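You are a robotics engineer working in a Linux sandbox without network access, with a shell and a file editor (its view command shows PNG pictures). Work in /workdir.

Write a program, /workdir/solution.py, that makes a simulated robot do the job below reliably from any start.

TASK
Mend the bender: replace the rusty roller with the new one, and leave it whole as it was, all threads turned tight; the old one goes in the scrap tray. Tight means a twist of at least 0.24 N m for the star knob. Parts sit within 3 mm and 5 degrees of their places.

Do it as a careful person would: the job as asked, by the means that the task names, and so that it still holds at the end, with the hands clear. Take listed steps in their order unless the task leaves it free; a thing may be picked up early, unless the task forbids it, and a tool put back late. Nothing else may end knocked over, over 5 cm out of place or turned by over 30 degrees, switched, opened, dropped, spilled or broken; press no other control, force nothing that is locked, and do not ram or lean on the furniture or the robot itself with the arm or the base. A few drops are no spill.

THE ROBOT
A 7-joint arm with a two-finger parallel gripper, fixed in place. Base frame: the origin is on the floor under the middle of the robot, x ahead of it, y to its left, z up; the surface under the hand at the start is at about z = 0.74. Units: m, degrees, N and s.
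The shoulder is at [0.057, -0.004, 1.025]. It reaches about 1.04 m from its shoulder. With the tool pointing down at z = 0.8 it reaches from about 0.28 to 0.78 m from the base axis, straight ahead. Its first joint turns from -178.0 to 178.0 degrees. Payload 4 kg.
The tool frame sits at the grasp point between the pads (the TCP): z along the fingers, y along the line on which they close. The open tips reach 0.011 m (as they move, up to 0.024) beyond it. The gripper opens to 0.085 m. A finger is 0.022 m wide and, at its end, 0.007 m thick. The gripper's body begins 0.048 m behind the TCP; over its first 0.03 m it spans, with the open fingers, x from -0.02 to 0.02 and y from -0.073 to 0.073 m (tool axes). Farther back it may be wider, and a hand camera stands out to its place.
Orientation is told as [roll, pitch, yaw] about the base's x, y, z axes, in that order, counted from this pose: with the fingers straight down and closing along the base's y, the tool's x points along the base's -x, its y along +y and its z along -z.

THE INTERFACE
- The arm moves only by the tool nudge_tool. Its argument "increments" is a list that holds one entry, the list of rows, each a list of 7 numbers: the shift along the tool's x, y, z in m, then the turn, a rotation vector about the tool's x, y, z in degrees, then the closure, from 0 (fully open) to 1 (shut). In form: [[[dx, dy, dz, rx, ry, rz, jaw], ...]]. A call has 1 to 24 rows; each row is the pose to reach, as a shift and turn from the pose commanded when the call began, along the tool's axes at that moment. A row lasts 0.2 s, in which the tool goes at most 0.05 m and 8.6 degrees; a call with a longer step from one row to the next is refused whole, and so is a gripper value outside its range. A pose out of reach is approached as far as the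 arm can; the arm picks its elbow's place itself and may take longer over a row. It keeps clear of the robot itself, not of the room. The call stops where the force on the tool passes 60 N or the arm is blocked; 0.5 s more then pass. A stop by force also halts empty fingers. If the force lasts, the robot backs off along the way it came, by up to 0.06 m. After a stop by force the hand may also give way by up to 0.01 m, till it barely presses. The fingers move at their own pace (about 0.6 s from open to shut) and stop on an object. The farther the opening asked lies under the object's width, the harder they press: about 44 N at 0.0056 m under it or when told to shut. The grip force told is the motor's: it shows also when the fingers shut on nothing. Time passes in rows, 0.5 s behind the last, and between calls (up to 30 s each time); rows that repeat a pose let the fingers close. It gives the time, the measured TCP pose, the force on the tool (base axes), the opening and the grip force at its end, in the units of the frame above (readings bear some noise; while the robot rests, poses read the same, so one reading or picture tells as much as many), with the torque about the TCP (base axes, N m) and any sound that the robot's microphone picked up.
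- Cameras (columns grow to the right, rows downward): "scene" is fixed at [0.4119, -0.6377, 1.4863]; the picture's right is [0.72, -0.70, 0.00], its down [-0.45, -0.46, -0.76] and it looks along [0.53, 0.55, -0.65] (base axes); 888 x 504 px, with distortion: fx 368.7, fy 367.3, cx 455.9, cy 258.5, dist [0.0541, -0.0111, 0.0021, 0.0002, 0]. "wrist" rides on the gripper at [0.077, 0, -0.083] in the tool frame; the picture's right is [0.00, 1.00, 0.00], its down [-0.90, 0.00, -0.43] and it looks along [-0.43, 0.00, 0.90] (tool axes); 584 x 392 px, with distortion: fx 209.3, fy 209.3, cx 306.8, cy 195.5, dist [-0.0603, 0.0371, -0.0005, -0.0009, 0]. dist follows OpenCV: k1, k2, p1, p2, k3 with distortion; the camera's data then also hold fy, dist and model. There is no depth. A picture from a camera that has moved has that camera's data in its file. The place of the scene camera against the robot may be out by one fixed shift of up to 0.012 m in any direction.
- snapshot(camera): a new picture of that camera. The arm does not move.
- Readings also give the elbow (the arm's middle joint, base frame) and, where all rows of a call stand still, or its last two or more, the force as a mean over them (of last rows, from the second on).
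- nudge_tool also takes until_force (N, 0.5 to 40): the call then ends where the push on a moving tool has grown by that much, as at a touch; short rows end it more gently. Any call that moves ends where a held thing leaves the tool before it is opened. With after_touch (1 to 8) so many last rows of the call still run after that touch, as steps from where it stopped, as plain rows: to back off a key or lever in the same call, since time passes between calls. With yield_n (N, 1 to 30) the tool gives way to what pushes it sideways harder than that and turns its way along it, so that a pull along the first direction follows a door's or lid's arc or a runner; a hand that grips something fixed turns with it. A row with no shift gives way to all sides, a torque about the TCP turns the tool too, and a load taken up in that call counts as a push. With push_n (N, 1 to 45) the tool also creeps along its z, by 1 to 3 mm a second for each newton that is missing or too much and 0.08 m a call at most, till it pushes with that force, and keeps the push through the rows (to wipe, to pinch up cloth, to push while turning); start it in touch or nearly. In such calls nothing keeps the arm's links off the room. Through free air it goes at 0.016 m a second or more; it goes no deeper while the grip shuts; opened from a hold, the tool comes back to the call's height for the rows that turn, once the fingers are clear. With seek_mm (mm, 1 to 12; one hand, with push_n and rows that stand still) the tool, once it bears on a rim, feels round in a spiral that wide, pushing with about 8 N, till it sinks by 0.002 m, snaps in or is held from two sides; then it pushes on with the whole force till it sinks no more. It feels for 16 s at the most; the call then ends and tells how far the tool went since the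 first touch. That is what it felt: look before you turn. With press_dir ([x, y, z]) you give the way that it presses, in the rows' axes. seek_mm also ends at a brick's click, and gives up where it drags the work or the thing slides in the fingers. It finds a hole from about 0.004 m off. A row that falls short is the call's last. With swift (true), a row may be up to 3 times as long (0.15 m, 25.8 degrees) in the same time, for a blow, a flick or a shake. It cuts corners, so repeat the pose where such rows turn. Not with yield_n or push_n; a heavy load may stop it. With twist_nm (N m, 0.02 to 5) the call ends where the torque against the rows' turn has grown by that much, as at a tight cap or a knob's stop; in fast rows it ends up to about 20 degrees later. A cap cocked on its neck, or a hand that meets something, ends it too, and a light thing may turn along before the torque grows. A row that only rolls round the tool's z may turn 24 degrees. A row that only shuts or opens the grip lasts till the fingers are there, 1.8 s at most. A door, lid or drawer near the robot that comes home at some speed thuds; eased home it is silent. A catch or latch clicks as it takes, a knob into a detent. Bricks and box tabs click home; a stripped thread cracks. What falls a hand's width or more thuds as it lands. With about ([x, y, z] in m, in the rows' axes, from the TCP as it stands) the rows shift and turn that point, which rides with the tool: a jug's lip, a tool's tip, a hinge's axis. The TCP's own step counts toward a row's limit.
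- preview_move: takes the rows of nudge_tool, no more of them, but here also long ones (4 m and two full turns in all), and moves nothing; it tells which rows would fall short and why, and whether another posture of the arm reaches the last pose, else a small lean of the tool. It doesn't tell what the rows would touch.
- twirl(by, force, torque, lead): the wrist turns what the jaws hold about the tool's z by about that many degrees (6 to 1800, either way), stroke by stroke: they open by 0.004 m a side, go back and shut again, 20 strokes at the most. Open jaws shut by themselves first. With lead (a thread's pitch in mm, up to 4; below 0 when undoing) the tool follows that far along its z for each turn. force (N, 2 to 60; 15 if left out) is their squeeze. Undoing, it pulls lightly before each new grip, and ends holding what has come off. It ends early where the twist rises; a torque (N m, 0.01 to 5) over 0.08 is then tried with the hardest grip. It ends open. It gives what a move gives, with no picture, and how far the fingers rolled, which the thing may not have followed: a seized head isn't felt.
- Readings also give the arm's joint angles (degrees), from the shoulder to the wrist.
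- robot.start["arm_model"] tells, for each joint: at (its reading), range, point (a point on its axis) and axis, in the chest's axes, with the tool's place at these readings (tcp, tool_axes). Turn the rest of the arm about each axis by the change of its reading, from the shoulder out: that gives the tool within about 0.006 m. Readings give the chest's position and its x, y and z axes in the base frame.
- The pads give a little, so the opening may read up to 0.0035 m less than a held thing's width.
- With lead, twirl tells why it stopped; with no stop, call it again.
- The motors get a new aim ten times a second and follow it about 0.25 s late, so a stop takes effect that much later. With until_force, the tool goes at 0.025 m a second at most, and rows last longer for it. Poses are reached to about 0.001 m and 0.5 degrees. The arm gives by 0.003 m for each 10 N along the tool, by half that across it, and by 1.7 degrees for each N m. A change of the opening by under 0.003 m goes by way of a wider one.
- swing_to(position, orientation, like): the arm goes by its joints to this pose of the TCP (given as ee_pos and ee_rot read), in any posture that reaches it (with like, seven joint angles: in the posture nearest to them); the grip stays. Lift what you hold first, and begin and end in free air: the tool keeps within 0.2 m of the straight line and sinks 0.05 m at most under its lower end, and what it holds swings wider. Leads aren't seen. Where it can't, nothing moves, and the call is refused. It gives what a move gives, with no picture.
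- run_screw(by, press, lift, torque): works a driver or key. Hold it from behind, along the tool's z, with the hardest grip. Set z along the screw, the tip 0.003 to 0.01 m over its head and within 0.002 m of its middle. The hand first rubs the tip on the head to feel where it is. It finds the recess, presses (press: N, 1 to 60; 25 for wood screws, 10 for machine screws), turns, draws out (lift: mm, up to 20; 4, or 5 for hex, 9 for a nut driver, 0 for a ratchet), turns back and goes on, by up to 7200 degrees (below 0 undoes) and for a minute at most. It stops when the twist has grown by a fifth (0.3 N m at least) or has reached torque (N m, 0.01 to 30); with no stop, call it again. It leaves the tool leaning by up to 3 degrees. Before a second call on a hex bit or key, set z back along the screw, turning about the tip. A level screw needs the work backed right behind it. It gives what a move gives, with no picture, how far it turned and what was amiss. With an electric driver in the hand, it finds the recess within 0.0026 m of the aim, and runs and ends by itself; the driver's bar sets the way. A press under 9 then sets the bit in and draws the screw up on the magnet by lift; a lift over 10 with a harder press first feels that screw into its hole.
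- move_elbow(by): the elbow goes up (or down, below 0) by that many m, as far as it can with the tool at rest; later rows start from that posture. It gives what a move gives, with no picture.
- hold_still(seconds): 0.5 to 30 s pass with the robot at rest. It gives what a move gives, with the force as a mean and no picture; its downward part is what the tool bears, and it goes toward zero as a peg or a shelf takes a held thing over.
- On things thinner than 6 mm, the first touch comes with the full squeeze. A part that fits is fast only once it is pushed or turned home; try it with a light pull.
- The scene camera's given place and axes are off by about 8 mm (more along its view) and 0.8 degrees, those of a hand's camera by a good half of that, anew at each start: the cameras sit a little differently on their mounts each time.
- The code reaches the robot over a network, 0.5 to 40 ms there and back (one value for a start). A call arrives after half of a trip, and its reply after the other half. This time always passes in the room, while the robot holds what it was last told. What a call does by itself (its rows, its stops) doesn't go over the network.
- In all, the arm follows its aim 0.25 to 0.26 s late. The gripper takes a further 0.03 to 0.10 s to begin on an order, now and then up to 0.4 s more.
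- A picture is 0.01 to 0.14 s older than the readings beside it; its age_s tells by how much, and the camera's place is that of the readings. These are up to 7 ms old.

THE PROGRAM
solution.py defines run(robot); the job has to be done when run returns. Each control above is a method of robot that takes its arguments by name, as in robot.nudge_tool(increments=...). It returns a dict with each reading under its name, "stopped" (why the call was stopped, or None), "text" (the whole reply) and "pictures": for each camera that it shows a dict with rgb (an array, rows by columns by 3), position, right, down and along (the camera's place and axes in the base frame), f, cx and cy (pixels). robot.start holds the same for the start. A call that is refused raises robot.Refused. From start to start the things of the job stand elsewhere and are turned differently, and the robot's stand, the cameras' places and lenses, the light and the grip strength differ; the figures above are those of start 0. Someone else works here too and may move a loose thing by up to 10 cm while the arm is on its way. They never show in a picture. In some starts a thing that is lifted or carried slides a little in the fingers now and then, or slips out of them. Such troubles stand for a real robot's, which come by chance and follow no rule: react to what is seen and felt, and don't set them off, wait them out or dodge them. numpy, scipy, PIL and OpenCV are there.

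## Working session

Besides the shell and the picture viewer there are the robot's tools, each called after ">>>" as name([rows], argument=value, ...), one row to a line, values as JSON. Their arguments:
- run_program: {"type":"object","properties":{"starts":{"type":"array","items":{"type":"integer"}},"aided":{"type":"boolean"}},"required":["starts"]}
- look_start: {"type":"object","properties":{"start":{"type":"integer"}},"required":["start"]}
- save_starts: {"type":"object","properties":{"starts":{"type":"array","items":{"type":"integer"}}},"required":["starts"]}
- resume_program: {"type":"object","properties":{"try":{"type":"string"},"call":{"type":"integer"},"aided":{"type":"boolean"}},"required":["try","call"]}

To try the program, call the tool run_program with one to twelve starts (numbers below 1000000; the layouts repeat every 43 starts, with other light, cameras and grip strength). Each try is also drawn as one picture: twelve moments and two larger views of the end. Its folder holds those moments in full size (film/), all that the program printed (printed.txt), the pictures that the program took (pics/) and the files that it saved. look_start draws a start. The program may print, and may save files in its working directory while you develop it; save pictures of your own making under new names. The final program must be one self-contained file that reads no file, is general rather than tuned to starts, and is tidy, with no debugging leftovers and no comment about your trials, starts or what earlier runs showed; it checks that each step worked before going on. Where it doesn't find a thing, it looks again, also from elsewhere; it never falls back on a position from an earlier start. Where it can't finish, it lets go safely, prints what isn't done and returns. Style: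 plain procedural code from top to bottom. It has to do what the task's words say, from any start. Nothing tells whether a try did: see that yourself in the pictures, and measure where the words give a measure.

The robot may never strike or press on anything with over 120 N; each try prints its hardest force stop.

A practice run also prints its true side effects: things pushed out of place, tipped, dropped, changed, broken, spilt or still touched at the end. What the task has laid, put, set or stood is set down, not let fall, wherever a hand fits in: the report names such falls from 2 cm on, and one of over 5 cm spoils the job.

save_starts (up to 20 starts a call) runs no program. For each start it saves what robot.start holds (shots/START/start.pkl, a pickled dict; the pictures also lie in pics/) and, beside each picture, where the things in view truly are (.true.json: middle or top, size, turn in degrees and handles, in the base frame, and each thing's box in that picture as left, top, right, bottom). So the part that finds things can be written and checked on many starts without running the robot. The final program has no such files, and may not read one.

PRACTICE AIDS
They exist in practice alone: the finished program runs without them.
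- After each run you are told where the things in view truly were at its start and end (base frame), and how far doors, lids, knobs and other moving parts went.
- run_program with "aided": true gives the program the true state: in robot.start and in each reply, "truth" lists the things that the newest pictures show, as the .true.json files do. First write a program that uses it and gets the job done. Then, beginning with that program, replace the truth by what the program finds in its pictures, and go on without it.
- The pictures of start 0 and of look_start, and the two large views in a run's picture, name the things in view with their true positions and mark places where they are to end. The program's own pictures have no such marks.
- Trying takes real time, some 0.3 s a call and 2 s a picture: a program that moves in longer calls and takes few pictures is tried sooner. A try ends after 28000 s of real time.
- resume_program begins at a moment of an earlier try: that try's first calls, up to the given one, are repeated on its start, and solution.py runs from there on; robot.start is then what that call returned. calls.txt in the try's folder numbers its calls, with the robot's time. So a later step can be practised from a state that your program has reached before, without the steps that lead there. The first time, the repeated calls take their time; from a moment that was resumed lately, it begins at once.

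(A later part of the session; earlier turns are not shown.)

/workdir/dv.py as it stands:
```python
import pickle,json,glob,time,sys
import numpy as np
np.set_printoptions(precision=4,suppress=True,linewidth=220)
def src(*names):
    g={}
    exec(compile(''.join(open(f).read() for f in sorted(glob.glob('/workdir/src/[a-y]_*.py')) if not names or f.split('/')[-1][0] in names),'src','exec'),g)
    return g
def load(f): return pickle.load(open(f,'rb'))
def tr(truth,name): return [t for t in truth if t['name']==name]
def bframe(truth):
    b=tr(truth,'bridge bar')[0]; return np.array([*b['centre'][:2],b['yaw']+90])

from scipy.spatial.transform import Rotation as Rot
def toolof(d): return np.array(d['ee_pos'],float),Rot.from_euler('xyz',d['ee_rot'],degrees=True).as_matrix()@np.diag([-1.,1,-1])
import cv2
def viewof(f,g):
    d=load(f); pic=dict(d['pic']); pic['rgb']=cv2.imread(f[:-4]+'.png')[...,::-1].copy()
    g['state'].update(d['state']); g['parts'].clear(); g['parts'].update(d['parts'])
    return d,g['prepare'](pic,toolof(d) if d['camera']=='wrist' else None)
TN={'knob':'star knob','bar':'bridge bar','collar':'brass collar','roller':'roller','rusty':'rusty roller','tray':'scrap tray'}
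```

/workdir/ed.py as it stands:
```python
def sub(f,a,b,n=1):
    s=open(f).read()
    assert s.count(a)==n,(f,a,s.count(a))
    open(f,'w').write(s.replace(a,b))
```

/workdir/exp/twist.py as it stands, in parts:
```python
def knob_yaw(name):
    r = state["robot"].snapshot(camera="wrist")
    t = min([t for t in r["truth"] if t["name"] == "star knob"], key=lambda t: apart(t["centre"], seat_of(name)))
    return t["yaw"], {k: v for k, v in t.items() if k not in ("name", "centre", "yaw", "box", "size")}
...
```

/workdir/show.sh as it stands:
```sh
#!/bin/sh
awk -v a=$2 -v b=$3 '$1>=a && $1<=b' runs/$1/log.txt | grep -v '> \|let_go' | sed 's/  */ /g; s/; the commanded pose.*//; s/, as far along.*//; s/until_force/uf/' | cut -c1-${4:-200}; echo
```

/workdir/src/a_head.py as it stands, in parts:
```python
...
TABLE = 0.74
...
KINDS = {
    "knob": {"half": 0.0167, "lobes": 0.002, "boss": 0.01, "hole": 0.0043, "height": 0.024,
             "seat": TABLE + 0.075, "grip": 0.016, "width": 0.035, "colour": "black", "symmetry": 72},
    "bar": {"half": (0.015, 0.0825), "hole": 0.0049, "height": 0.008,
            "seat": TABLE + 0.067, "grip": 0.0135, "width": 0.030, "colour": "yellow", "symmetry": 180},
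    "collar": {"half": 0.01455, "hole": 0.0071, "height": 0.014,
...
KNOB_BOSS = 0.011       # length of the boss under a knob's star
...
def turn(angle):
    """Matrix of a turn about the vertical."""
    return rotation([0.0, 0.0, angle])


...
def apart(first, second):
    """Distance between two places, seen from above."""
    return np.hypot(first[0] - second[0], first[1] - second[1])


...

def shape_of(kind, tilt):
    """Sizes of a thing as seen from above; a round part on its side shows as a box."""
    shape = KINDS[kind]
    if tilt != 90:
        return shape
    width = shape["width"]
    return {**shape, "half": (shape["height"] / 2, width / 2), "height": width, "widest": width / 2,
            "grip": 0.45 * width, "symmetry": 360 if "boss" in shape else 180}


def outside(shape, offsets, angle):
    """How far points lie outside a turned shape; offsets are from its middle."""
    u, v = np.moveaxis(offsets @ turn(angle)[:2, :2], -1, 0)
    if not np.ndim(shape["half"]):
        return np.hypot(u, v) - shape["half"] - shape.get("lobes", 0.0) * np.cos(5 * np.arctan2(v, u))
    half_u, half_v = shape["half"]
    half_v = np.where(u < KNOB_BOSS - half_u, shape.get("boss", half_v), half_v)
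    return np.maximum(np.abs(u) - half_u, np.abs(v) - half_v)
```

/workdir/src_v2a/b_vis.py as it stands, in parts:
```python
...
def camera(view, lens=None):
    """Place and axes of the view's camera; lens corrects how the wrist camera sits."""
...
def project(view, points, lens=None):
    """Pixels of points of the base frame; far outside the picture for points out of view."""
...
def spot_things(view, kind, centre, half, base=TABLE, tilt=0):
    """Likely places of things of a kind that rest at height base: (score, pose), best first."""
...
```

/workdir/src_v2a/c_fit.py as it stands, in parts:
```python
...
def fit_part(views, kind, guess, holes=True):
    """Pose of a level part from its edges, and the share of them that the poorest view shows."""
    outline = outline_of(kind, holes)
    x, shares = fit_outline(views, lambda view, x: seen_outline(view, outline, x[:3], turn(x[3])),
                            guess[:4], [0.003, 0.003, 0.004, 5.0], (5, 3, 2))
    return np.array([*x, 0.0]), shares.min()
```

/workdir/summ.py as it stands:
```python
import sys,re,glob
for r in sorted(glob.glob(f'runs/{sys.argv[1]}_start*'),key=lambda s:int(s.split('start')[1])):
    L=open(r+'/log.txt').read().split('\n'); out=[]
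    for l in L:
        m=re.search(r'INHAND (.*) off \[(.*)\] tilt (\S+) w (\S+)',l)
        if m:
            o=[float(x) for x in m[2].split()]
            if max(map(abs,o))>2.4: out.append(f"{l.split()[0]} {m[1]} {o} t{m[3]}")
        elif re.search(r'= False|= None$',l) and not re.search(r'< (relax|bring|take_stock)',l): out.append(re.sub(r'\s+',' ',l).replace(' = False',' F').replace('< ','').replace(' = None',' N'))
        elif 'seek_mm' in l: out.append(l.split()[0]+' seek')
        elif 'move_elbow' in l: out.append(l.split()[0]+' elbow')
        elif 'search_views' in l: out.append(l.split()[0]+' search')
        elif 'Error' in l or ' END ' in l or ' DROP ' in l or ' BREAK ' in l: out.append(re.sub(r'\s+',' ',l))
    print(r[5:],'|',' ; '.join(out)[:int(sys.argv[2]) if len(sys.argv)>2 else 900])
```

```bash
cd /workdir && python3 summ.py 023 700 | sed 's/take_hold[^;]*; //g; s/star knob/kn/g'
```

```text
023_start142 | 196 DROP first knob [-0.009 0.008] [([0.0, 0.058], 0.827, 0), ([-0.07, -0.009], 0.752, 180)] ; 202 inspect_post first knob F ; 208 close_on first knob F ; 208 215 inspect_post first knob F ; 226 close_on first knob F ; 226 245 inspect_post first knob F ; 250 examine first knob N ; 254 search ; 259 examine first knob N ; 264 examine first knob N ; 458 DROP bar [-0.011 -0.005] [([-0.154, -0.052], 0.765, 165)] ; 473 inspect_post bar F ; 480 examine bar N ; 484 search ; 517 bridge bar [-2.0, 0.6, -19.8] t166 ; 548 DROP collar [-0.002 0.003] [([0.0, 0.058], 0.799, 0), ([-0.0, -0.058], 0.799, 0)] ; 672 seek ; 750 seek ; 826 kn [2.7, 2.6, 1.8
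023_start143 | 312 DROP second knob [-0.003 0.003] [([-0.219, 0.182], 0.752, 180), ([-0.12, -0.151], 0.752, 0)] ; 325 inspect_post second knob F ; 330 examine second knob N ; 333 search ; 386 DROP bar [-0.011 -0.005] [([-0.153, -0.021], 0.744, 180)] ; 400 inspect_post bar F ; 407 examine bar N ; 411 search ; 445 DROP bar [-0.019 -0.057] [([-0.187, -0.078], 0.744, 180)] ; 699 kn [3.8, -0.5, 1.2] t28 ; 923 seek ; 932 screw_down second knob F ; 932 fasten second knob F ; 949 inspect_post second knob F ; 954 examine second knob N ; 957 search ; 963 examine second knob N ; 989 kn [3.2, -0.3, 2.0] t32 ; 1178 END elbow 0.9765 fmax 11.7 ; 1206 BREAK first knob [0.06, 0.29, 0.32, 0.21, 0.23, 0.25, 0.3
023_start144 | 198 DROP first knob [-0.029 -0.006] [([-0.0, 0.058], 0.827, 0), ([-0.103, -0.104], 0.755, 58)] ; 204 inspect_post first knob F ; 210 close_on first knob F ; 210 224 inspect_post first knob F ; 229 examine first knob N ; 232 search ; 237 search ; 242 examine first knob N ; 253 examine first knob N ; 260 examine first knob N ; 264 search ; 268 examine first knob N ; 272 examine first knob N ; 276 search ; 281 examine first knob N ; 284 examine first knob N ; 287 examine first knob N ; 293 search ; 298 examine first knob N ; 302 search ; 307 examine first knob N ; 313 examine first knob N ; 318 search ; 324 examine first knob N ; 334 search ; 341 END elbow 1.1567 fmax 1
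023_start145 | 323 DROP second knob [-0.023 -0.02 ] [([-0.127, -0.007], 0.755, 57), ([-0.12, -0.15], 0.752, 0)] ; 336 inspect_post second knob F ; 341 examine second knob N ; 344 search ; 351 examine second knob N ; 356 search ; 361 examine second knob N ; 364 search ; 369 examine second knob N ; 374 search ; 378 examine second knob N ; 384 search ; 389 examine second knob N ; 394 search ; 401 examine second knob N ; 411 search ; 416 examine second knob N ; 422 examine second knob N ; 432 search ; 436 examine second knob N ; 442 END elbow 1.1421 fmax 13.2 ; 456 inspect_post first knob F ; 462 straddle first knob F ; 480 BREAK first knob [0.25, 0.23, 0.26, 0.21, 0.23, 0.21, 0.14, 0.2, 0.21, 0.21, 0.18, 0.14
023_start146 | 326 DROP second knob [-0.001 -0.004] [([-0.145, 0.013], 0.752, 180), ([-0.119, -0.15], 0.752, 0)] ; 339 inspect_post second knob F ; 344 examine second knob N ; 349 search ; 397 lift bar F ; 532 DROP new roller [ 0.015 -0.058] [([0.0, 0.058], 0.776, 0), ([0.011, 0.194], 0.756, 0)] ; 555 DROP new roller [-0.002 -0.003] [([0.0, 0.058], 0.776, 0), ([0.002, 0.19], 0.756, 0)] ; 617 move F ; 617 travel F ; 618 lift collar F ; 622 examine collar N ; 625 search ; 730 seek ; 898 kn [3.3, -1.4, 0.3] t74 ; 1131 END elbow 1.0263 fmax 12.8 ; 1162 BREAK first knob [0.17, 0.42, 0.15, 0.3, 0.36, 0.35, 0.18, 0.28, 0.22, 0.22, 0.05, 0.26, 0.17, 0.13] ; 1196 BREAK second knob [0.16, 0.17, 0.11, 0.14, 0.
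023_start149 | 188 DROP first knob [-0.002 -0.003] [([0.0, 0.058], 0.827, 0), ([-0.041, -0.207], 0.755, 58)] ; 194 inspect_post first knob F ; 200 close_on first knob F ; 200 208 inspect_post first knob F ; 219 close_on first knob F ; 219 232 inspect_post first knob F ; 239 close_on first knob F ; 239 248 inspect_post first knob F ; 254 close_on first knob F ; 254 261 inspect_post first knob F ; 273 close_on first knob F ; 273 285 inspect_post first knob F ; 292 close_on first knob F ; 292 299 inspect_post first knob F ; 306 close_on first knob F ; 306 take_h
023_start150 | 424 rusty roller [0.6, -0.2, 3.1] t1 ; 479 DROP new roller [-0.01 -0.028] [([0.0, 0.058], 0.776, 0), ([0.026, 0.161], 0.756, 0)] ; 509 DROP new roller [-0.06 -0.005] [([0.0, 0.058], 0.776, 0), ([-0.024, 0.153], 0.756, 0)] ; 590 seek ; 625 DROP bar [ 0. -0.004] [([-0.127, -0.007], 0.744, 0)] ; 860 seek ; 1010 END elbow 1.1049 fmax 11.7 ; 1042 BREAK first knob [0.32, 0.31, 0.43, 0.11, 0.32, 0.4, 0.15, 0.24, 0.26, 0.21, 0.15, 0.06, 0.09, 0.14] ; 1074 BREAK second knob [0.38, 0.37, 0.43, 0.38, 0.35, 0.32, 0.29, 0.33, 0.33, 0.24, 0.12, 0.22, 0.09, -0.03]
023_start152 | 455 DROP new roller [-0.028 -0.011] [([0.0, 0.058], 0.776, 0), ([-0.081, 0.176], 0.756, 0)] ; 479 DROP new roller [-0.012 0.001] [([0.0, 0.058], 0.776, 0), ([-0.105, 0.165], 0.756, 0)] ; 585 DROP bar [-0.036 0.048] [([-0.164, 0.049], 0.744, 0)] ; 784 examine second knob N ; 787 search ; 793 examine second knob N ; 799 examine second knob N ; 805 examine second knob N ; 808 search ; 813 examine second knob N ; 817 search ; 822 examine second knob N ; 830 examine second knob N ; 834 search ; 839 examine second knob N ; 842 examine second knob N ; 849 search ; 856 examine second knob N ; 864 search ; 868 examine second knob N ; 880 search ; 884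 examine second knob N ; 892 search ; 897 examine s
```

```bash
cd /workdir && ./show.sh 023_start142 196 232 210 | grep -v 'F \[.*w 0.0[0-9]* j \[[-0-9, ]*\] *$' | head -40; echo; ./show.sh 023_start149 188 202 250 | grep -v '^[0-9]* \.'; echo; ./show.sh 023_start145 336 356 250 | grep -v '^[0-9]* \.'
```

```text
196 DROP first knob [-0.009 0.008] [([0.0, 0.058], 0.827, 0), ([-0.07, -0.009], 0.752, 180)]
199 PIC p013_inspect_post [('star knob', [0.618, 0.066, 0.752], -129.0, 180)]
202 PIC p014_inspect_post [('star knob', [0.618, 0.066, 0.752], -129.0, 180)]
202 < spot_things knob = [[0.4992,[0.7201, 0.0367, 0.815, 36.0, 0.0]]]
202 < spot_things knob = [[0.5388,[0.7181, 0.0367, 0.823, 12.0, 0.0]]]
202 < spot_things knob = [[0.5571,[0.7161, 0.0367, 0.835, 12.0, 0.0]]]
202 < fit_part knob = [[0.7143, 0.0356, 0.8411, 8.6352, 0.0],0.2167]
202 < inspect_post first knob = False
202 < plan_grip first knob = [[0.7154, 0.0359, 0.863],-132,[3.7157, -3.3457, 0.0]]
208 < close_on first knob = False
208 < take_hold first knob = False
212 PIC p015_inspect_post [('star knob', [0.618, 0.066, 0.752], -129.0, 180)]
215 PIC p016_inspect_post [('star knob', [0.618, 0.066, 0.752], -129.0, 180)]
215 < spot_things knob = [[0.4654,[0.7221, 0.0367, 0.815, 36.0, 0.0]]]
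215 < spot_things knob = [[0.5319,[0.7181, 0.0367, 0.823, 24.0, 0.0]]]
215 < spot_things knob = [[0.5724,[0.7161, 0.0367, 0.835, 12.0, 0.0]]]
215 < fit_part knob = [[0.7149, 0.0374, 0.8352, 9.4755, 0.0],0.1833]
215 < inspect_post first knob = False
215 < plan_grip first knob = [[0.7154, 0.0359, 0.863],-312,[3.7157, -3.3457, 0.0]]
226 < close_on first knob = False
226 < take_hold first knob = False


188 DROP first knob [-0.002 -0.003] [([0.0, 0.058], 0.827, 0), ([-0.041, -0.207], 0.755, 58)]
191 PIC p013_inspect_post [('star knob', [0.597, -0.132, 0.755], 166.0, 58)]
194 PIC p014_inspect_post [('star knob', [0.597, -0.132, 0.755], 166.0, 58)]
194 < spot_things knob = [[0.5801,[0.6679, 0.0368, 0.815, 12.0, 0.0]]]
194 < spot_things knob = [[0.6272,[0.6679, 0.0368, 0.823, 12.0, 0.0]]]
194 < spot_things knob = [[0.593,[0.6639, 0.0328, 0.835, 12.0, 0.0]]]
194 < fit_part knob = [[0.666, 0.0373, 0.8225, 4.1782, 0.0],0.15]
194 < inspect_post first knob = False
194 < plan_grip first knob = [[0.6679, 0.0368, 0.851],-132,[0.0, -0.0, 0.0]]
200 < close_on first knob = False
200 < take_hold first knob = False


336 PIC p017_inspect_post [('star knob', [0.511, 0.118, 0.755], 11.0, 57)]
336 < spot_things knob = []
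336 < spot_things knob = []
336 < spot_things knob = [[0.4321,[0.6621, 0.1526, 0.835, 0.0, 0.0]]]
336 < fit_part knob = [[0.6643, 0.1527, 0.832, -1.4856, 0.0],0.1167]
336 < inspect_post second knob = False
341 PIC p018_examine [('star knob', [0.511, 0.118, 0.755], 11.0, 57)]
341 < spot_things knob = []
341 < candidates second knob = []
341 < spot_things knob = [[0.4517,[0.6212, 0.1847, 0.752, 180.0, 90.0]],[0.4056,[0.6012, 0.2227, 0.752, 144.0, 90.0]]]
341 < candidates second knob = [[0.4056,[0.6012, 0.2227, 0.752, 144.0, 90.0]]]
341 < examine second knob = None
344 PIC p019_search_views [('star knob', [0.511, 0.118, 0.755], 11.0, 57)]
344 < spot_things knob = [[0.5599,[0.9089, 0.2323, 0.74, 24.0, 0.0]],[0.4862,[0.6989, 0.1023, 0.74, 12.0, 0.0]],[0.4313,[0.7189, 0.1243, 0.74, 12.0, 0.0]],[0.4137,[0.7029, 0.1543, 0.74, 24.0, 0.0]]]
344 < candidates second knob = [[0.5599,[0.9089, 0.2323, 0.74, 24.0, 0.0]]]
351 PIC p020_examine [('star knob', [0.511, 0.118, 0.755], 11.0, 57)]
351 < spot_things knob = []
351 < candidates second knob = []
351 < spot_things knob = []
351 < candidates second knob = []
351 < examine second knob = None
356 PIC p021_search_views [('star knob', [0.511, 0.118, 0.755], 11.0, 57)]
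356 < spot_things knob = [[0.6095,[0.7016, 0.1526, 0.74, 0.0, 0.0]],[0.5796,[0.5256, -0.0194, 0.74, 60.0, 0.0]],[0.4506,[0.6876, 0.1246, 0.74, 24.0, 0.0]],[0.4429,[0.5156, 0.1186, 0.74, 12.0, 0.0]]]
356 < candidates second knob = [[0.4429,[0.5156, 0.1186, 0.74, 12.0, 0.0]]]
```

```bash
cd /workdir && ./show.sh 023_start143 895 934 190 | cut -c1-190 | grep -v 'spot_\|cand' | tail -32; echo; grep -n 'knob' runs/023_start152/log.txt | awk '$1+0>0' | grep 'PIC\|INHAND\|set_down' | cut -c1-200 | head -14
```

```text
896 .511 5 {'uf': 4.0} [0.6378, -0.0162, 0.8672] [0.0, 0.1, -71.9] F [-0.7, 0.8, -1.2] Tz 0.02 w 0.0364 j [-58, 79] 
898 .512 7 {'uf': 5.0} [0.6376, -0.0156, 0.8582] [0.0, 0.3, -71.8] F [-1.7, 3.1, 2.3] Tz 0.01 w 0.0364 j [-58, 79] stopped in row 6: TOUCH
899 .513 3 [0.6377, -0.0156, 0.8582] [0.0, 0.3, -71.8] F [-0.91, 2.41, 1.21] Tz 0.02 w 0.0364 j [-58, 79] 
899 .514 1 [0.6377, -0.0157, 0.8582] [0.1, 0.3, -71.8] F [-0.2, 1.9, 1.1] Tz 0.04 w 0.0364 j [-58, 79] 
900 .515 3 [0.6377, -0.0157, 0.8583] [0.0, 0.3, -71.8] F [-0.74, 2.36, 0.98] Tz 0.0 w 0.0364 j [-58, 79] 
901 .516 1 [0.6373, -0.016, 0.8585] [0.1, 0.2, -71.9] F [-1.2, 1.9, 0.3] Tz 0.03 w 0.0364 j [-58, 79] 
902 .517 3 [0.6373, -0.0161, 0.8586] [0.1, 0.2, -71.9] F [-0.34, 2.61, 0.31] Tz -0.01 w 0.0364 j [-58, 79] 
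903 .518 1 [0.6367, -0.0164, 0.8595] [0.0, 0.1, -71.9] F [-0.5, 0.3, -0.4] Tz 0.01 w 0.0364 j [-58, 79] 
904 .519 3 [0.6368, -0.0163, 0.8594] [0.0, 0.1, -71.9] F [0.04, 0.26, -0.08] Tz 0.02 w 0.0364 j [-58, 79] 
904 < relax = None
905 .520 5 {'uf': 5.0} [0.6373, -0.0157, 0.8582] [0.0, 0.1, -71.9] F [1.1, 0.1, 1.5] Tz -0.01 w 0.0364 j [-58, 79] stopped in row 3: TOUCH
906 .521 3 [0.6366, -0.0163, 0.8583] [0.1, 0.2, -71.9] F [0.0, 0.62, 0.59] Tz -0.03 w 0.0364 j [-58, 79] 
906 < relax = None
923 .522 3 {'push_n': 9.0, 'seek_mm': 4.0} [0.627, -0.0195, 0.8535] [0.3, -0.4, -70.7] F [-1.98, 1.0, 7.64] Tz 0.02 w 0.0356 j [-56, 79] {'the tool went since the first touch': [-0.0101, -0.
924 .523 3 {'uf': 5.0} [0.626, -0.0195, 0.8531] [0.4, -0.3, -70.6] F [-0.3, 0.9, 0.7] Tz 0.0 w 0.0356 j [-56, 79] stopped in row 3: TOUCH
926 .524 3 [0.6252, -0.019, 0.8532] [0.1, 0.1, -70.6] F [-0.3, -0.01, -0.33] Tz -0.02 w 0.0356 j [-56, 80] 
926 < relax = None
927 .525 1 [0.6252, -0.019, 0.8533] [0.1, 0.1, -70.6] F [0.06, -0.12, -0.02] Tz 0.0 w 0.0482 j [-56, 80] 
928 .526 3 [0.6258, -0.0183, 0.8901] [0.1, 0.1, -70.6] F [0.8, 0.2, -0.9] Tz -0.01 w 0.0482 j [-57, 82] {'heard': 'thud'}
928 < slide_on second knob = True
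929 .527 4 [0.6385, -0.0171, 0.8899] [-0.1, -0.1, -72.0] F [0.16, -0.03, 0.08] Tz 0.01 w 0.0482 j [-56, 81] 
931 .528 8 {'uf': 4.0} [0.6383, -0.0176, 0.85] [-0.2, -0.1, -72.0] F [0.1, 0.7, -0.3] Tz 0.01 w 0.0482 j [-54, 80] 
931 < straddle second knob = True
932 .529 1 [0.6384, -0.0176, 0.8501] [-0.2, -0.1, -72.0] F [0.4, 0.07, 0.33] Tz -0.05 w 0.0073 j [-54, 80] 
932 < screw_down second knob = False
932 < fasten second knob = False
933 .530 20 {'uf': 4.0} [0.6384, -0.0176, 0.8501] [-0.2, -0.1, -72.0] F [0.5, -1.3, 0.3] Tz 0.01 w 0.0073 j [-54, 80] stopped in row 2: TOUCH


152:186    PIC p013_park [('star knob', [0.619, -0.084, 0.873], -106.0, 0)]
153:186    INHAND star knob off [-0.9  0.2  1. ] tilt 0 w 0.0361
154:186    > set_down first knob [0.518, -0.0255] -89.97 [0.3, 0.0001, 0.0]
162:201    < set_down first knob = True
243:317    PIC p014_park [('star knob', [0.619, 0.217, 0.874], -139.0, 0)]
244:317    INHAND star knob off [-0.6  0.3  0.9] tilt 0 w 0.0354
245:317    > set_down second knob [0.5179, 0.2745] -89.97 [-0.0, -0.0, -0.0]
253:331    < set_down second knob = True
```

```bash
cd /workdir && grep 'slide_on\|DROP\|inspect_post.*=\|thud\|set_down.*=' runs/023_start152/log.txt | sed 's/  */ /g' | cut -c1-150 | sed -n '6,40p' | grep -v '> '; ./show.sh 023_start152 497 530 150 | grep '^[0-9]* \.' | tail -12; echo; grep 'second knob\|PIC.*star knob\|INHAND star' runs/023_start143/log.txt | grep -v '> \|candid' | awk '$1>=333 && $1<=900' | sed 's/  */ /g' | cut -c1-170 | grep 'examine\|PIC.*\(examine\|pick\)\|INHAND\|plan_grip\|set_down'
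```

```text
388 < set_down collar = True
425 < set_down rusty roller = True
452 .235 3 [0.5731, 0.3023, 0.8857] [-0.1, -0.1, -89.9] F [-0.08, -0.07, -0.96] Tz -0.02 w 0.0773 j [-63, 30] {'heard': 'thud'}
455 DROP new roller [-0.028 -0.011] [([0.0, 0.058], 0.776, 0), ([-0.081, 0.176], 0.756, 0)]
477 .252 3 [0.5447, 0.3018, 0.8885] [0.3, 0.0, -110.1] F [-0.03, 0.13, -1.36] Tz 0.02 w 0.077 j [-60, 7] {'heard': 'thud, thud'}
479 DROP new roller [-0.012 0.001] [([0.0, 0.058], 0.776, 0), ([-0.105, 0.165], 0.756, 0)]
515 < slide_on new roller = True
520 < inspect_post new roller = True
557 < slide_on collar = True
561 < inspect_post collar = True
585 DROP bar [-0.036 0.048] [([-0.164, 0.049], 0.744, 0)]
615 < slide_on bar = True
620 < inspect_post bar = True
650 < slide_on first knob = True
762 < inspect_post first knob = True
908 < inspect_post first knob = True
948 < inspect_post second knob = False
512 .272 3 [0.6381, 0.0673, 0.7887] [0.0, 0.0, -90.1] F [0.14, 0.13, -2.45] Tz 0.0 w 0.0517 j [-61, 47] 
513 .273 1 [0.6382, 0.0672, 0.7889] [0.0, 0.0, -90.1] F [0.21, 0.03, -0.69] Tz -0.01 w 0.0651 j [-61, 47] 
515 .274 7 [0.6388, 0.0669, 0.8897] [0.0, 0.0, -90.1] F [-0.3, 0.4, 0.4] Tz 0.01 w 0.0651 j [-65, 51] 
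516 .275 4 [0.6391, 0.0496, 0.8891] [0.0, 0.0, -90.1] F [0.07, -0.19, 0.11] Tz 0.01 w 0.0651 j [-65, 53] 
517 .276 1 [0.6391, 0.0497, 0.8892] [0.0, 0.0, -90.1] F [0.17, 0.04, -0.32] Tz 0.03 w 0.0651 j [-65, 53] 
519 .278 5 [0.6386, -0.0205, 0.8912] [-0.1, -0.1, -90.0] F [0.02, -0.32, 0.37] Tz 0.01 w 0.0651 j [-66, 59] 
520 .279 1 [0.6386, -0.0206, 0.8913] [-0.1, -0.1, -90.0] F [-0.07, 0.32, 0.06] Tz -0.01 w 0.0651 j [-66, 59] 
522 .281 9 [0.4279, -0.0121, 0.8899] [-0.1, -0.1, -90.0] F [-0.3, -0.04, -0.1] Tz -0.01 w 0.0429 j [-77, 42] 
523 .282 1 [0.428, -0.0121, 0.8899] [-0.1, -0.1, -90.0] F [-0.14, 0.22, 0.2] Tz 0.02 w 0.0429 j [-77, 42] 
525 .284 5 [0.4264, 0.0638, 0.8894] [-0.1, -0.1, -90.0] F [-0.18, 0.35, -0.02] Tz -0.02 w 0.0429 j [-74, 32] 
528 .285 11 {'uf': 4.0} [0.4288, 0.065, 0.8379] [-0.1, -0.1, -90.0] F [-0.4, -0.9, -0.4] Tz 0.01 w 0.0429 j [-68, 27] 
529 .286 1 [0.4289, 0.0649, 0.8381] [-0.1, -0.1, -90.0] F [-0.19, 0.26, 0.03] Tz 0.0 w 0.0429 j [-68, 27] 

337 PIC p020_examine [('star knob', [0.419, 0.107, 0.752], 153.0, 180)]
337 < examine second knob = [[0.4195, 0.1073, 0.7306, 26.8255, 0.0],view]
337 < plan_grip second knob = [[0.4195, 0.1073, 0.7586],-81.17,[0.0, 0.0, 0.0]]
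343 PIC p021_pick_loose [('star knob', [0.419, 0.107, 0.752], 153.0, 180)]
343 < plan_grip second knob = [[0.4187, 0.1124, 0.7674],-81.32,[-24.7134, -3.7744, -0.0]]
356 INHAND star knob off [-0.7 -0.2 0.5] tilt 155 w 0.0358
370 < set_down second knob = True
407 PIC p027_examine [('bridge bar', [0.485, -0.096, 0.744], -64.0, 180), ('star knob', [0.498, 0.092, 0.755], -158.0, 58)]
424 PIC p029_examine [('bridge bar', [0.485, -0.096, 0.744], -64.0, 180), ('star knob', [0.498, 0.092, 0.755], -158.0, 58)]
431 PIC p030_pick_loose [('bridge bar', [0.485, -0.096, 0.744], -64.0, 180), ('star knob', [0.498, 0.092, 0.755], -158.0, 58)]
449 PIC p031_examine [('bridge bar', [0.451, -0.153, 0.744], -83.0, 180), ('star knob', [0.498, 0.092, 0.755], -158.0, 58), ('star knob', [0.535, -0.275, 0.755], 171.0, 5
456 PIC p032_pick_loose [('bridge bar', [0.451, -0.153, 0.744], -83.0, 180), ('star knob', [0.498, 0.092, 0.755], -158.0, 58), ('star knob', [0.535, -0.275, 0.755], 171.0
557 PIC p037_examine [('bridge bar', [0.508, -0.074, 0.744], -89.0, 180), ('star knob', [0.498, 0.092, 0.755], -158.0, 58), ('star knob', [0.535, -0.275, 0.755], 171.0, 5
565 PIC p038_pick_loose [('bridge bar', [0.508, -0.074, 0.744], -89.0, 180), ('star knob', [0.498, 0.092, 0.755], -158.0, 58), ('star knob', [0.535, -0.275, 0.755], 171.0
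601 PIC p041_examine [('bridge bar', [0.508, -0.074, 0.744], -89.0, 180), ('star knob', [0.498, 0.092, 0.755], -158.0, 58), ('star knob', [0.535, -0.275, 0.755], 171.0, 5
606 PIC p042_pick_loose [('bridge bar', [0.508, -0.074, 0.744], -89.0, 180), ('star knob', [0.498, 0.092, 0.755], -158.0, 58), ('star knob', [0.535, -0.275, 0.755], 171.0
635 PIC p045_examine [('bridge bar', [0.508, -0.074, 0.744], -89.0, 180), ('star knob', [0.498, 0.092, 0.755], -158.0, 58), ('star knob', [0.535, -0.275, 0.755], 171.0, 5
642 PIC p046_pick_loose [('bridge bar', [0.508, -0.074, 0.744], -89.0, 180), ('star knob', [0.498, 0.092, 0.755], -158.0, 58), ('star knob', [0.535, -0.275, 0.755], 171.0
671 PIC p049_examine [('bridge bar', [0.639, -0.075, 0.811], -90.0, 180), ('star knob', [0.498, 0.092, 0.755], -158.0, 58), ('star knob', [0.535, -0.275, 0.755], 171.0, 5
682 PIC p050_pick_loose [('bridge bar', [0.639, -0.075, 0.811], -90.0, 180), ('star knob', [0.498, 0.092, 0.755], -158.0, 58), ('star knob', [0.535, -0.275, 0.755], 171.0
699 INHAND star knob off [ 3.8 -0.5 1.2] tilt 28 w 0.0347
718 PIC p052_examine [('bridge bar', [0.639, -0.075, 0.811], -90.0, 180), ('star knob', [0.498, 0.092, 0.755], -158.0, 58)]
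724 PIC p053_pick_loose [('bridge bar', [0.639, -0.075, 0.811], -90.0, 180), ('star knob', [0.498, 0.092, 0.755], -158.0, 58)]
877 PIC p056_examine [('bridge bar', [0.639, -0.075, 0.811], -90.0, 180), ('star knob', [0.498, 0.092, 0.755], -158.0, 58)]
877 < examine second knob = [[0.4976, 0.0964, 0.74, 60.0, 0.0],view]
877 < plan_grip second knob = [[0.4976, 0.0964, 0.768],-84,[0.0, 0.0, 0.0]]
883 PIC p057_pick_loose [('bridge bar', [0.639, -0.075, 0.811], -90.0, 180), ('star knob', [0.498, 0.092, 0.755], -158.0, 58)]
883 < plan_grip second knob = [[0.4976, 0.0964, 0.768],-84,[0.0, 0.0, 0.0]]
892 < plan_grip second knob = [[0.6381, -0.0173, 0.8505],-72,[0.0, 0.0, 0.0]]
```

```bash
cd /workdir && cat > v/knobs.py <<'E'
import sys; sys.path.insert(0,'/workdir')
from dv import *
g=src('a','b','c'); globals().update(g)
tiles=[]
for f in sorted(glob.glob('runs/023_*/p*_examine.pkl')+glob.glob('runs/023_*/p*_pick_loose.pkl')+glob.glob('runs/019_start130/p01[78]*.pkl')):
    d=load(f)
    for t in tr(d['truth'],'star knob'):
        if t['tilt']>10:
            d,v=viewof(f,g); c=np.array(t['centre']); cam=camera(v)[0]
            if apart(cam,c)>0.09: continue
            px=project(v,c[None])[0]; im=cv2.imread(f[:-4]+'.png')
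            crop=cv2.resize(cv2.getRectSubPix(im,(70,70),tuple(map(float,px))),(175,175),interpolation=cv2.INTER_CUBIC)
            cv2.putText(crop,f"{f[14:17]} {f.split('/')[2][:7]} t{t['tilt']}",(2,12),0,0.42,(0,0,255),1); tiles.append(crop)
print(len(tiles)); tiles=tiles[:32]; tiles+=[tiles[0]*0]*(-len(tiles)%8)
cv2.imwrite('v/knobs.png',np.vstack([np.hstack(tiles[i:i+8]) for i in range(0,len(tiles),8)]))
E
python3 v/knobs.py
```

```text
20
```

View /workdir/v/knobs.png

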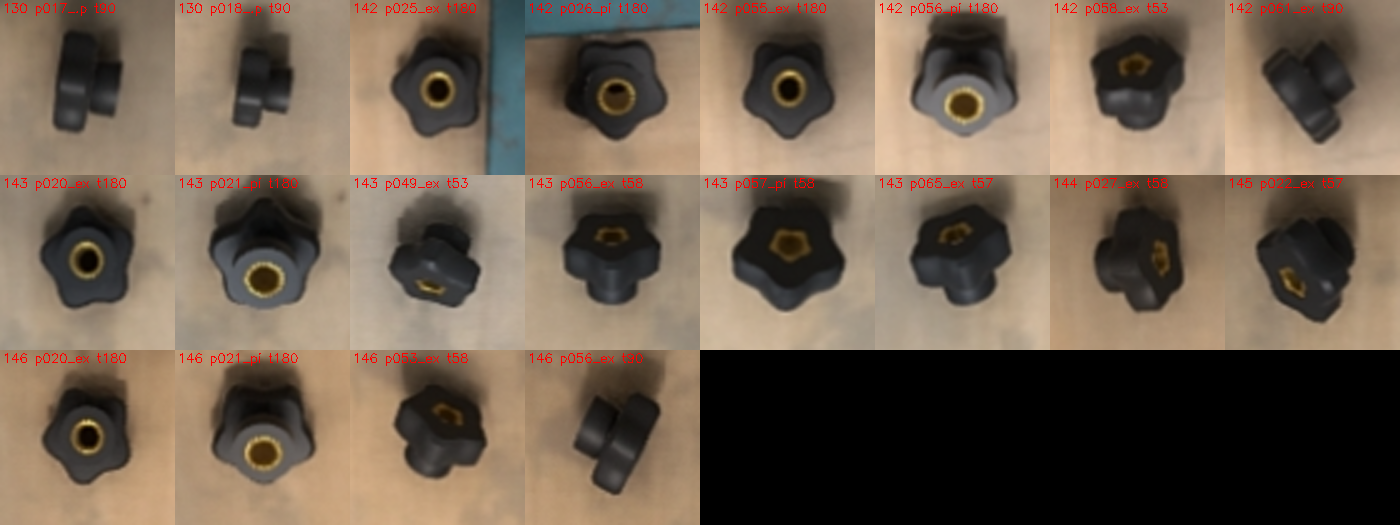

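```bash
cd /workdir && python3 - <<'E'
from ed import sub
f='src/a_head.py'
s=open(f).read()
a=s.index('def shape_of')
s=s[:a]+'''def shape_of(kind, tilt):
    """Sizes of a thing as it rests; a round part that has tipped over is one or two drums on a slant."""
    shape = KINDS[kind]
    if tilt % 180 == 0:
        return shape
    radius, end = shape["width"] / 2, shape["height"] / 2
    drums = [(radius, -end, end)]
    if "boss" in shape:
        drums = [(radius, KNOB_BOSS - end, end), (shape["boss"], -end, end)]
    return {**shape, "half": (radius, radius), "height": 2 * radius, "widest": radius, "grip": 0.9 * radius,
            "drums": drums, "slant": np.radians(tilt), "symmetry": 360 if "boss" in shape else 180}


def outside(shape, offsets, angle):
    """How far points lie outside a turned shape, seen from above; offsets are from its middle."""
    u, v = np.moveaxis(offsets @ turn(angle)[:2, :2], -1, 0)
    if "drums" in shape:
        sin, cos = np.sin(shape["slant"]), np.cos(shape["slant"])
        return np.min([np.maximum(np.abs(v) - radius, np.abs(u - sin * (low + high) / 2) - sin * (high - low) / 2
                                  - cos * np.sqrt(np.maximum(radius ** 2 - v ** 2, 0.0)))
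                       for radius, low, high in shape["drums"]], axis=0)
    if np.ndim(shape["half"]):
        return np.maximum(np.abs(u) - shape["half"][0], np.abs(v) - shape["half"][1])
    return np.hypot(u, v) - shape["half"] - shape.get("lobes", 0.0) * np.cos(5 * np.arctan2(v, u))
'''
open(f,'w').write(s)
E
cat > t_pose.py <<'E'
from dv import *
g=src('a','b','c','d','e'); globals().update(g)
T={'knob':(0,56,90),'collar':(0,90),'roller':(0,90),'rusty':(0,90)}
files=sorted(glob.glob('runs/02[3-9]_*/p*_examine.pkl')+glob.glob('runs/019_*/p*.pkl'))
for f in files:
    d=load(f)
    if d['camera']!='wrist' or not d['truth']: continue
    for kind in T:
      for t in tr(d['truth'],TN[kind]):
        if 10<t['tilt']<170 and t['centre'][2]<0.78:
            d,v=viewof(f,g); c=np.array(t['centre']); cam=camera(v)[0]
            if apart(cam,c)>0.06 or cam[2]>1.0: continue
            out=[]
            for tilt in T[kind]:
                s=spot_things(v,kind,c,0.012,TABLE,tilt)
                out.append(f"{tilt}: {s[0][0]:.2f} a{s[0][1][3]:.0f} d{1000*apart(s[0][1],c):.0f}"+(f" sh{fit_part([v],kind,s[0][1])[1]:.2f}" if not tilt else '') if s else f'{tilt}: -')
            print(f[5:8],f[14:17],f.split('/')[2][:4],kind,'t',t['tilt'],'off',round(1000*apart(cam,c)),'|',' | '.join(out))
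E
python3 t_pose.py
```

```text
019 130 p017 knob t 90 off 5 | 0: 0.51 a24 d3 sh0.47 | 56: 0.57 a180 d3 | 90: 0.80 a168 d2
019 139 p031 collar t 90 off 3 | 0: 0.49 a0 d4 sh0.38 | 90: 0.88 a36 d2
019 139 p034 rusty t 90 off 3 | 0: 0.69 a0 d0 sh0.27 | 90: 0.90 a24 d0
023 142 p058 knob t 53 off 13 | 0: 0.61 a60 d4 sh0.45 | 56: 0.63 a96 d0 | 90: 0.72 a348 d3
023 142 p061 knob t 90 off 9 | 0: - | 56: 0.43 a0 d6 | 90: 0.63 a216 d2
023 143 p049 knob t 53 off 51 | 0: 0.58 a24 d0 sh0.42 | 56: 0.64 a252 d2 | 90: 0.76 a252 d2
023 143 p056 knob t 58 off 9 | 0: 0.70 a48 d4 sh0.38 | 56: 0.71 a84 d0 | 90: 0.73 a96 d2
023 143 p065 knob t 57 off 3 | 0: 0.68 a60 d4 sh0.39 | 56: 0.70 a108 d0 | 90: 0.75 a108 d2
023 144 p027 knob t 58 off 10 | 0: 0.43 a36 d4 sh0.42 | 56: 0.42 a348 d3 | 90: 0.49 a0 d4
023 145 p022 knob t 57 off 8 | 0: 0.53 a0 d3 sh0.39 | 56: 0.58 a108 d4 | 90: 0.69 a216 d3
023 146 p053 knob t 58 off 12 | 0: 0.68 a24 d4 sh0.42 | 56: 0.68 a60 d0 | 90: 0.71 a312 d4
023 146 p056 knob t 90 off 9 | 0: 0.46 a36 d4 sh0.43 | 56: 0.53 a0 d2 | 90: 0.77 a336 d0
```

```bash
cd /workdir && ls && wc -l src/* && cat mk.sh && cat src/a_head.py
```

```text
cals14.pkl
colst.py
crop.py
dv.py
ed.py
exp
grid.py
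kin.py
lib.py
lib2.py
lib3.py
mk.sh
mkres.py
mont.py
pics
runs
shots
show.sh
solution.py
src
src_v1
src_v2a
start0
summ.py
t_cal.py
t_cal2.py
t_cam.py
t_cand.py
t_edge.py
t_find.py
t_held.py
t_home.py
t_lay.py
t_pose.py
t_rad.py
t_shape.py
t_spot.py
tab.py
v
vis0.py
zoomat.py
  132 src/a_head.py
  132 src/b_vis.py
  114 src/c_fit.py
  221 src/d_move.py
  186 src/e_find.py
  416 src/f_task.py
   83 src/z_dev.py
 1284 total
#!/bin/sh
cd /workdir
if [ "$1" = final ]; then cat src/[a-y]_*.py > solution.py; else cat src/[a-z]_*.py > solution.py; fi
python3 -c "import solution" && wc -l solution.py
"""Mend the ring bender: swap its rusty roller for the new one and screw it together again."""
import cv2
import numpy as np
from scipy.optimize import least_squares
from scipy.spatial.transform import Rotation

# Lengths are in m and angles in degrees. The bender's own frame lies under the middle of the
# bridge bar, with u towards the crank and v along the bar.
TABLE = 0.74
PLATE_U, PLATE_V, PLATE_TOP = (-0.0488, 0.1234), 0.114, TABLE + 0.012
POST_V, STUD_TOP = 0.058, TABLE + 0.093
CRANK_HUB, CRANK_HANDLE = np.array([0.062, 0.0]), np.array([0.124, 0.097])
CARRY, OVER_CRANK, HIGH = TABLE + 0.15, TABLE + 0.25, TABLE + 0.38   # heights of the TCP
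# Where the bender is measured from: u, v, height over the bench, yaw against the bender.
LOOKOUTS = [(-0.04, 0.0, 0.33, -270), (0.04, 0.05, 0.25, -270), (0.05, 0.14, 0.29, -180), (0.05, -0.12, 0.29, -180),
            (0.04, 0.04, 0.25, -90), (-0.09, 0.04, 0.25, -90), (-0.01, 0.0, 0.17, -90)]

# half: half sizes of a box, or a radius; seat: height of the underside in the bender;
# grip: height of the bite over the underside; width: the opening when held;
# symmetry: the turn after which it looks the same.
KINDS = {
    "knob": {"half": 0.0167, "lobes": 0.002, "boss": 0.01, "hole": 0.0043, "height": 0.024,
             "seat": TABLE + 0.075, "grip": 0.016, "width": 0.035, "colour": "black", "symmetry": 72},
    "bar": {"half": (0.015, 0.0825), "hole": 0.0049, "height": 0.008,
            "seat": TABLE + 0.067, "grip": 0.0135, "width": 0.030, "colour": "yellow", "symmetry": 180},
    "collar": {"half": 0.01455, "hole": 0.0071, "height": 0.014,
               "seat": TABLE + 0.052, "grip": 0.015, "width": 0.030, "colour": "brass", "symmetry": 1},
    "roller": {"half": 0.0257, "hole": 0.0082, "height": 0.032,
               "seat": TABLE + 0.020, "grip": 0.017, "width": 0.052, "colour": "steel", "symmetry": 1},
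    "rusty": {"half": 0.0257, "hole": 0.0074, "height": 0.032,
              "seat": TABLE + 0.020, "grip": 0.016, "width": 0.052, "colour": "rust", "symmetry": 1},
    "tray": {"half": (0.06, 0.075), "height": 0.035, "colour": "tin", "symmetry": 180},
}
BAR_GRIP = 0.033        # the bar is held this far from its middle, clear of the crank's hub
KNOB_BOSS = 0.011       # length of the boss under a knob's star
KNOB_LEAD_IN = 0.0075   # an unscrewed knob rests this far over its seat
THREAD, STROKE = 0.00125, 216
TIGHT, TIGHT_ENOUGH = 0.45, 0.33   # N m: the twist aimed at, and the least that is accepted

FULL_OPENING = 0.0853
SLACK = 0.013           # the fingers open this much wider than a part
BITE = 0.012            # parts are held this far beyond the TCP
PITCHES = (-25, 55)     # how far the hand may tip its camera down and up near the bench
ROLL = 155              # how far the last joint is taken from the middle of its range
GIVE = np.array([0.00015, 0.00015, 0.0003])   # the arm's give, in m for each N
# The hand as boxes in the tool frame: x from, x to, half width along y, height over the TCP.
HAND = [(-0.02, 0.02, 0.073, 0.048), (-0.045, 0.045, 0.045, 0.078), (0.04, 0.1, 0.03, 0.06)]
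CAMERA_PLACE = np.array([0.077, 0.0, -0.083])
CAMERA_AXES = np.array([[0.0, -0.9026, -0.4305], [1.0, 0.0, 0.0], [0.0, -0.4305, 0.9026]])
TOOL_DOWN = np.diag([-1.0, 1.0, -1.0])
UP, LEVEL = np.array([0.0, 0.0, 1.0]), np.zeros(3)

# A part's pose is x, y, the height of its lowest point, its turn, and its tilt:
# 0 when upright, 90 on its side (its top then faces the way it is turned), 180 upside down.
state = {}
parts = {}


# ---------------------------------------------------------------- frames and shapes

def rotation(vector):
    """Matrix of a rotation vector."""
    return Rotation.from_rotvec(np.array(vector, float), degrees=True).as_matrix()


def turn(angle):
    """Matrix of a turn about the vertical."""
    return rotation([0.0, 0.0, angle])


def nearest(angle, wish, period):
    """The angle, give or take whole periods, that is nearest to the wish."""
    return angle + period * round((wish - angle) / period)


def at_height(spot, height):
    """The point at a height over a spot."""
    return np.array([spot[0], spot[1], height])


def apart(first, second):
    """Distance between two places, seen from above."""
    return np.hypot(first[0] - second[0], first[1] - second[1])


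def from_bender(points):
    """Points (u, v) of the bender's frame as (x, y)."""
    x, y, angle = state["bender"]
    return np.asarray(points, float) @ turn(angle)[:2, :2].T + [x, y]


def to_bender(points):
    """Points (x, y) as (u, v) of the bender's frame."""
    x, y, angle = state["bender"]
    return (np.asarray(points, float) - [x, y]) @ turn(angle)[:2, :2]


def beside(spot, u, v):
    """The spot that lies this far from another, along the bender's axes."""
    return from_bender(to_bender(spot[:2]) + [u, v])


def level_grid(centre, half, step):
    """A square grid of (x, y); rows run along y and columns along x."""
    ticks = np.arange(-round(half / step), round(half / step) + 1) * step
    return np.stack(np.meshgrid(centre[0] + ticks, centre[1] + ticks), -1)


def shape_of(kind, tilt):
    """Sizes of a thing as it rests; a round part that has tipped over is one or two drums on a slant."""
    shape = KINDS[kind]
    if tilt % 180 == 0:
        return shape
    radius, end = shape["width"] / 2, shape["height"] / 2
    drums = [(radius, -end, end)]
    if "boss" in shape:
        drums = [(radius, KNOB_BOSS - end, end), (shape["boss"], -end, end)]
    return {**shape, "half": (radius, radius), "height": 2 * radius, "widest": radius, "grip": 0.9 * radius,
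            "drums": drums, "slant": np.radians(tilt), "symmetry": 360 if "boss" in shape else 180}


def outside(shape, offsets, angle):
    """How far points lie outside a turned shape, seen from above; offsets are from its middle."""
    u, v = np.moveaxis(offsets @ turn(angle)[:2, :2], -1, 0)
    if "drums" in shape:
        sin, cos = np.sin(shape["slant"]), np.cos(shape["slant"])
        return np.min([np.maximum(np.abs(v) - radius, np.abs(u - sin * (low + high) / 2) - sin * (high - low) / 2
                                  - cos * np.sqrt(np.maximum(radius ** 2 - v ** 2, 0.0)))
                       for radius, low, high in shape["drums"]], axis=0)
    if np.ndim(shape["half"]):
        return np.maximum(np.abs(u) - shape["half"][0], np.abs(v) - shape["half"][1])
    return np.hypot(u, v) - shape["half"] - shape.get("lobes", 0.0) * np.cos(5 * np.arctan2(v, u))
```

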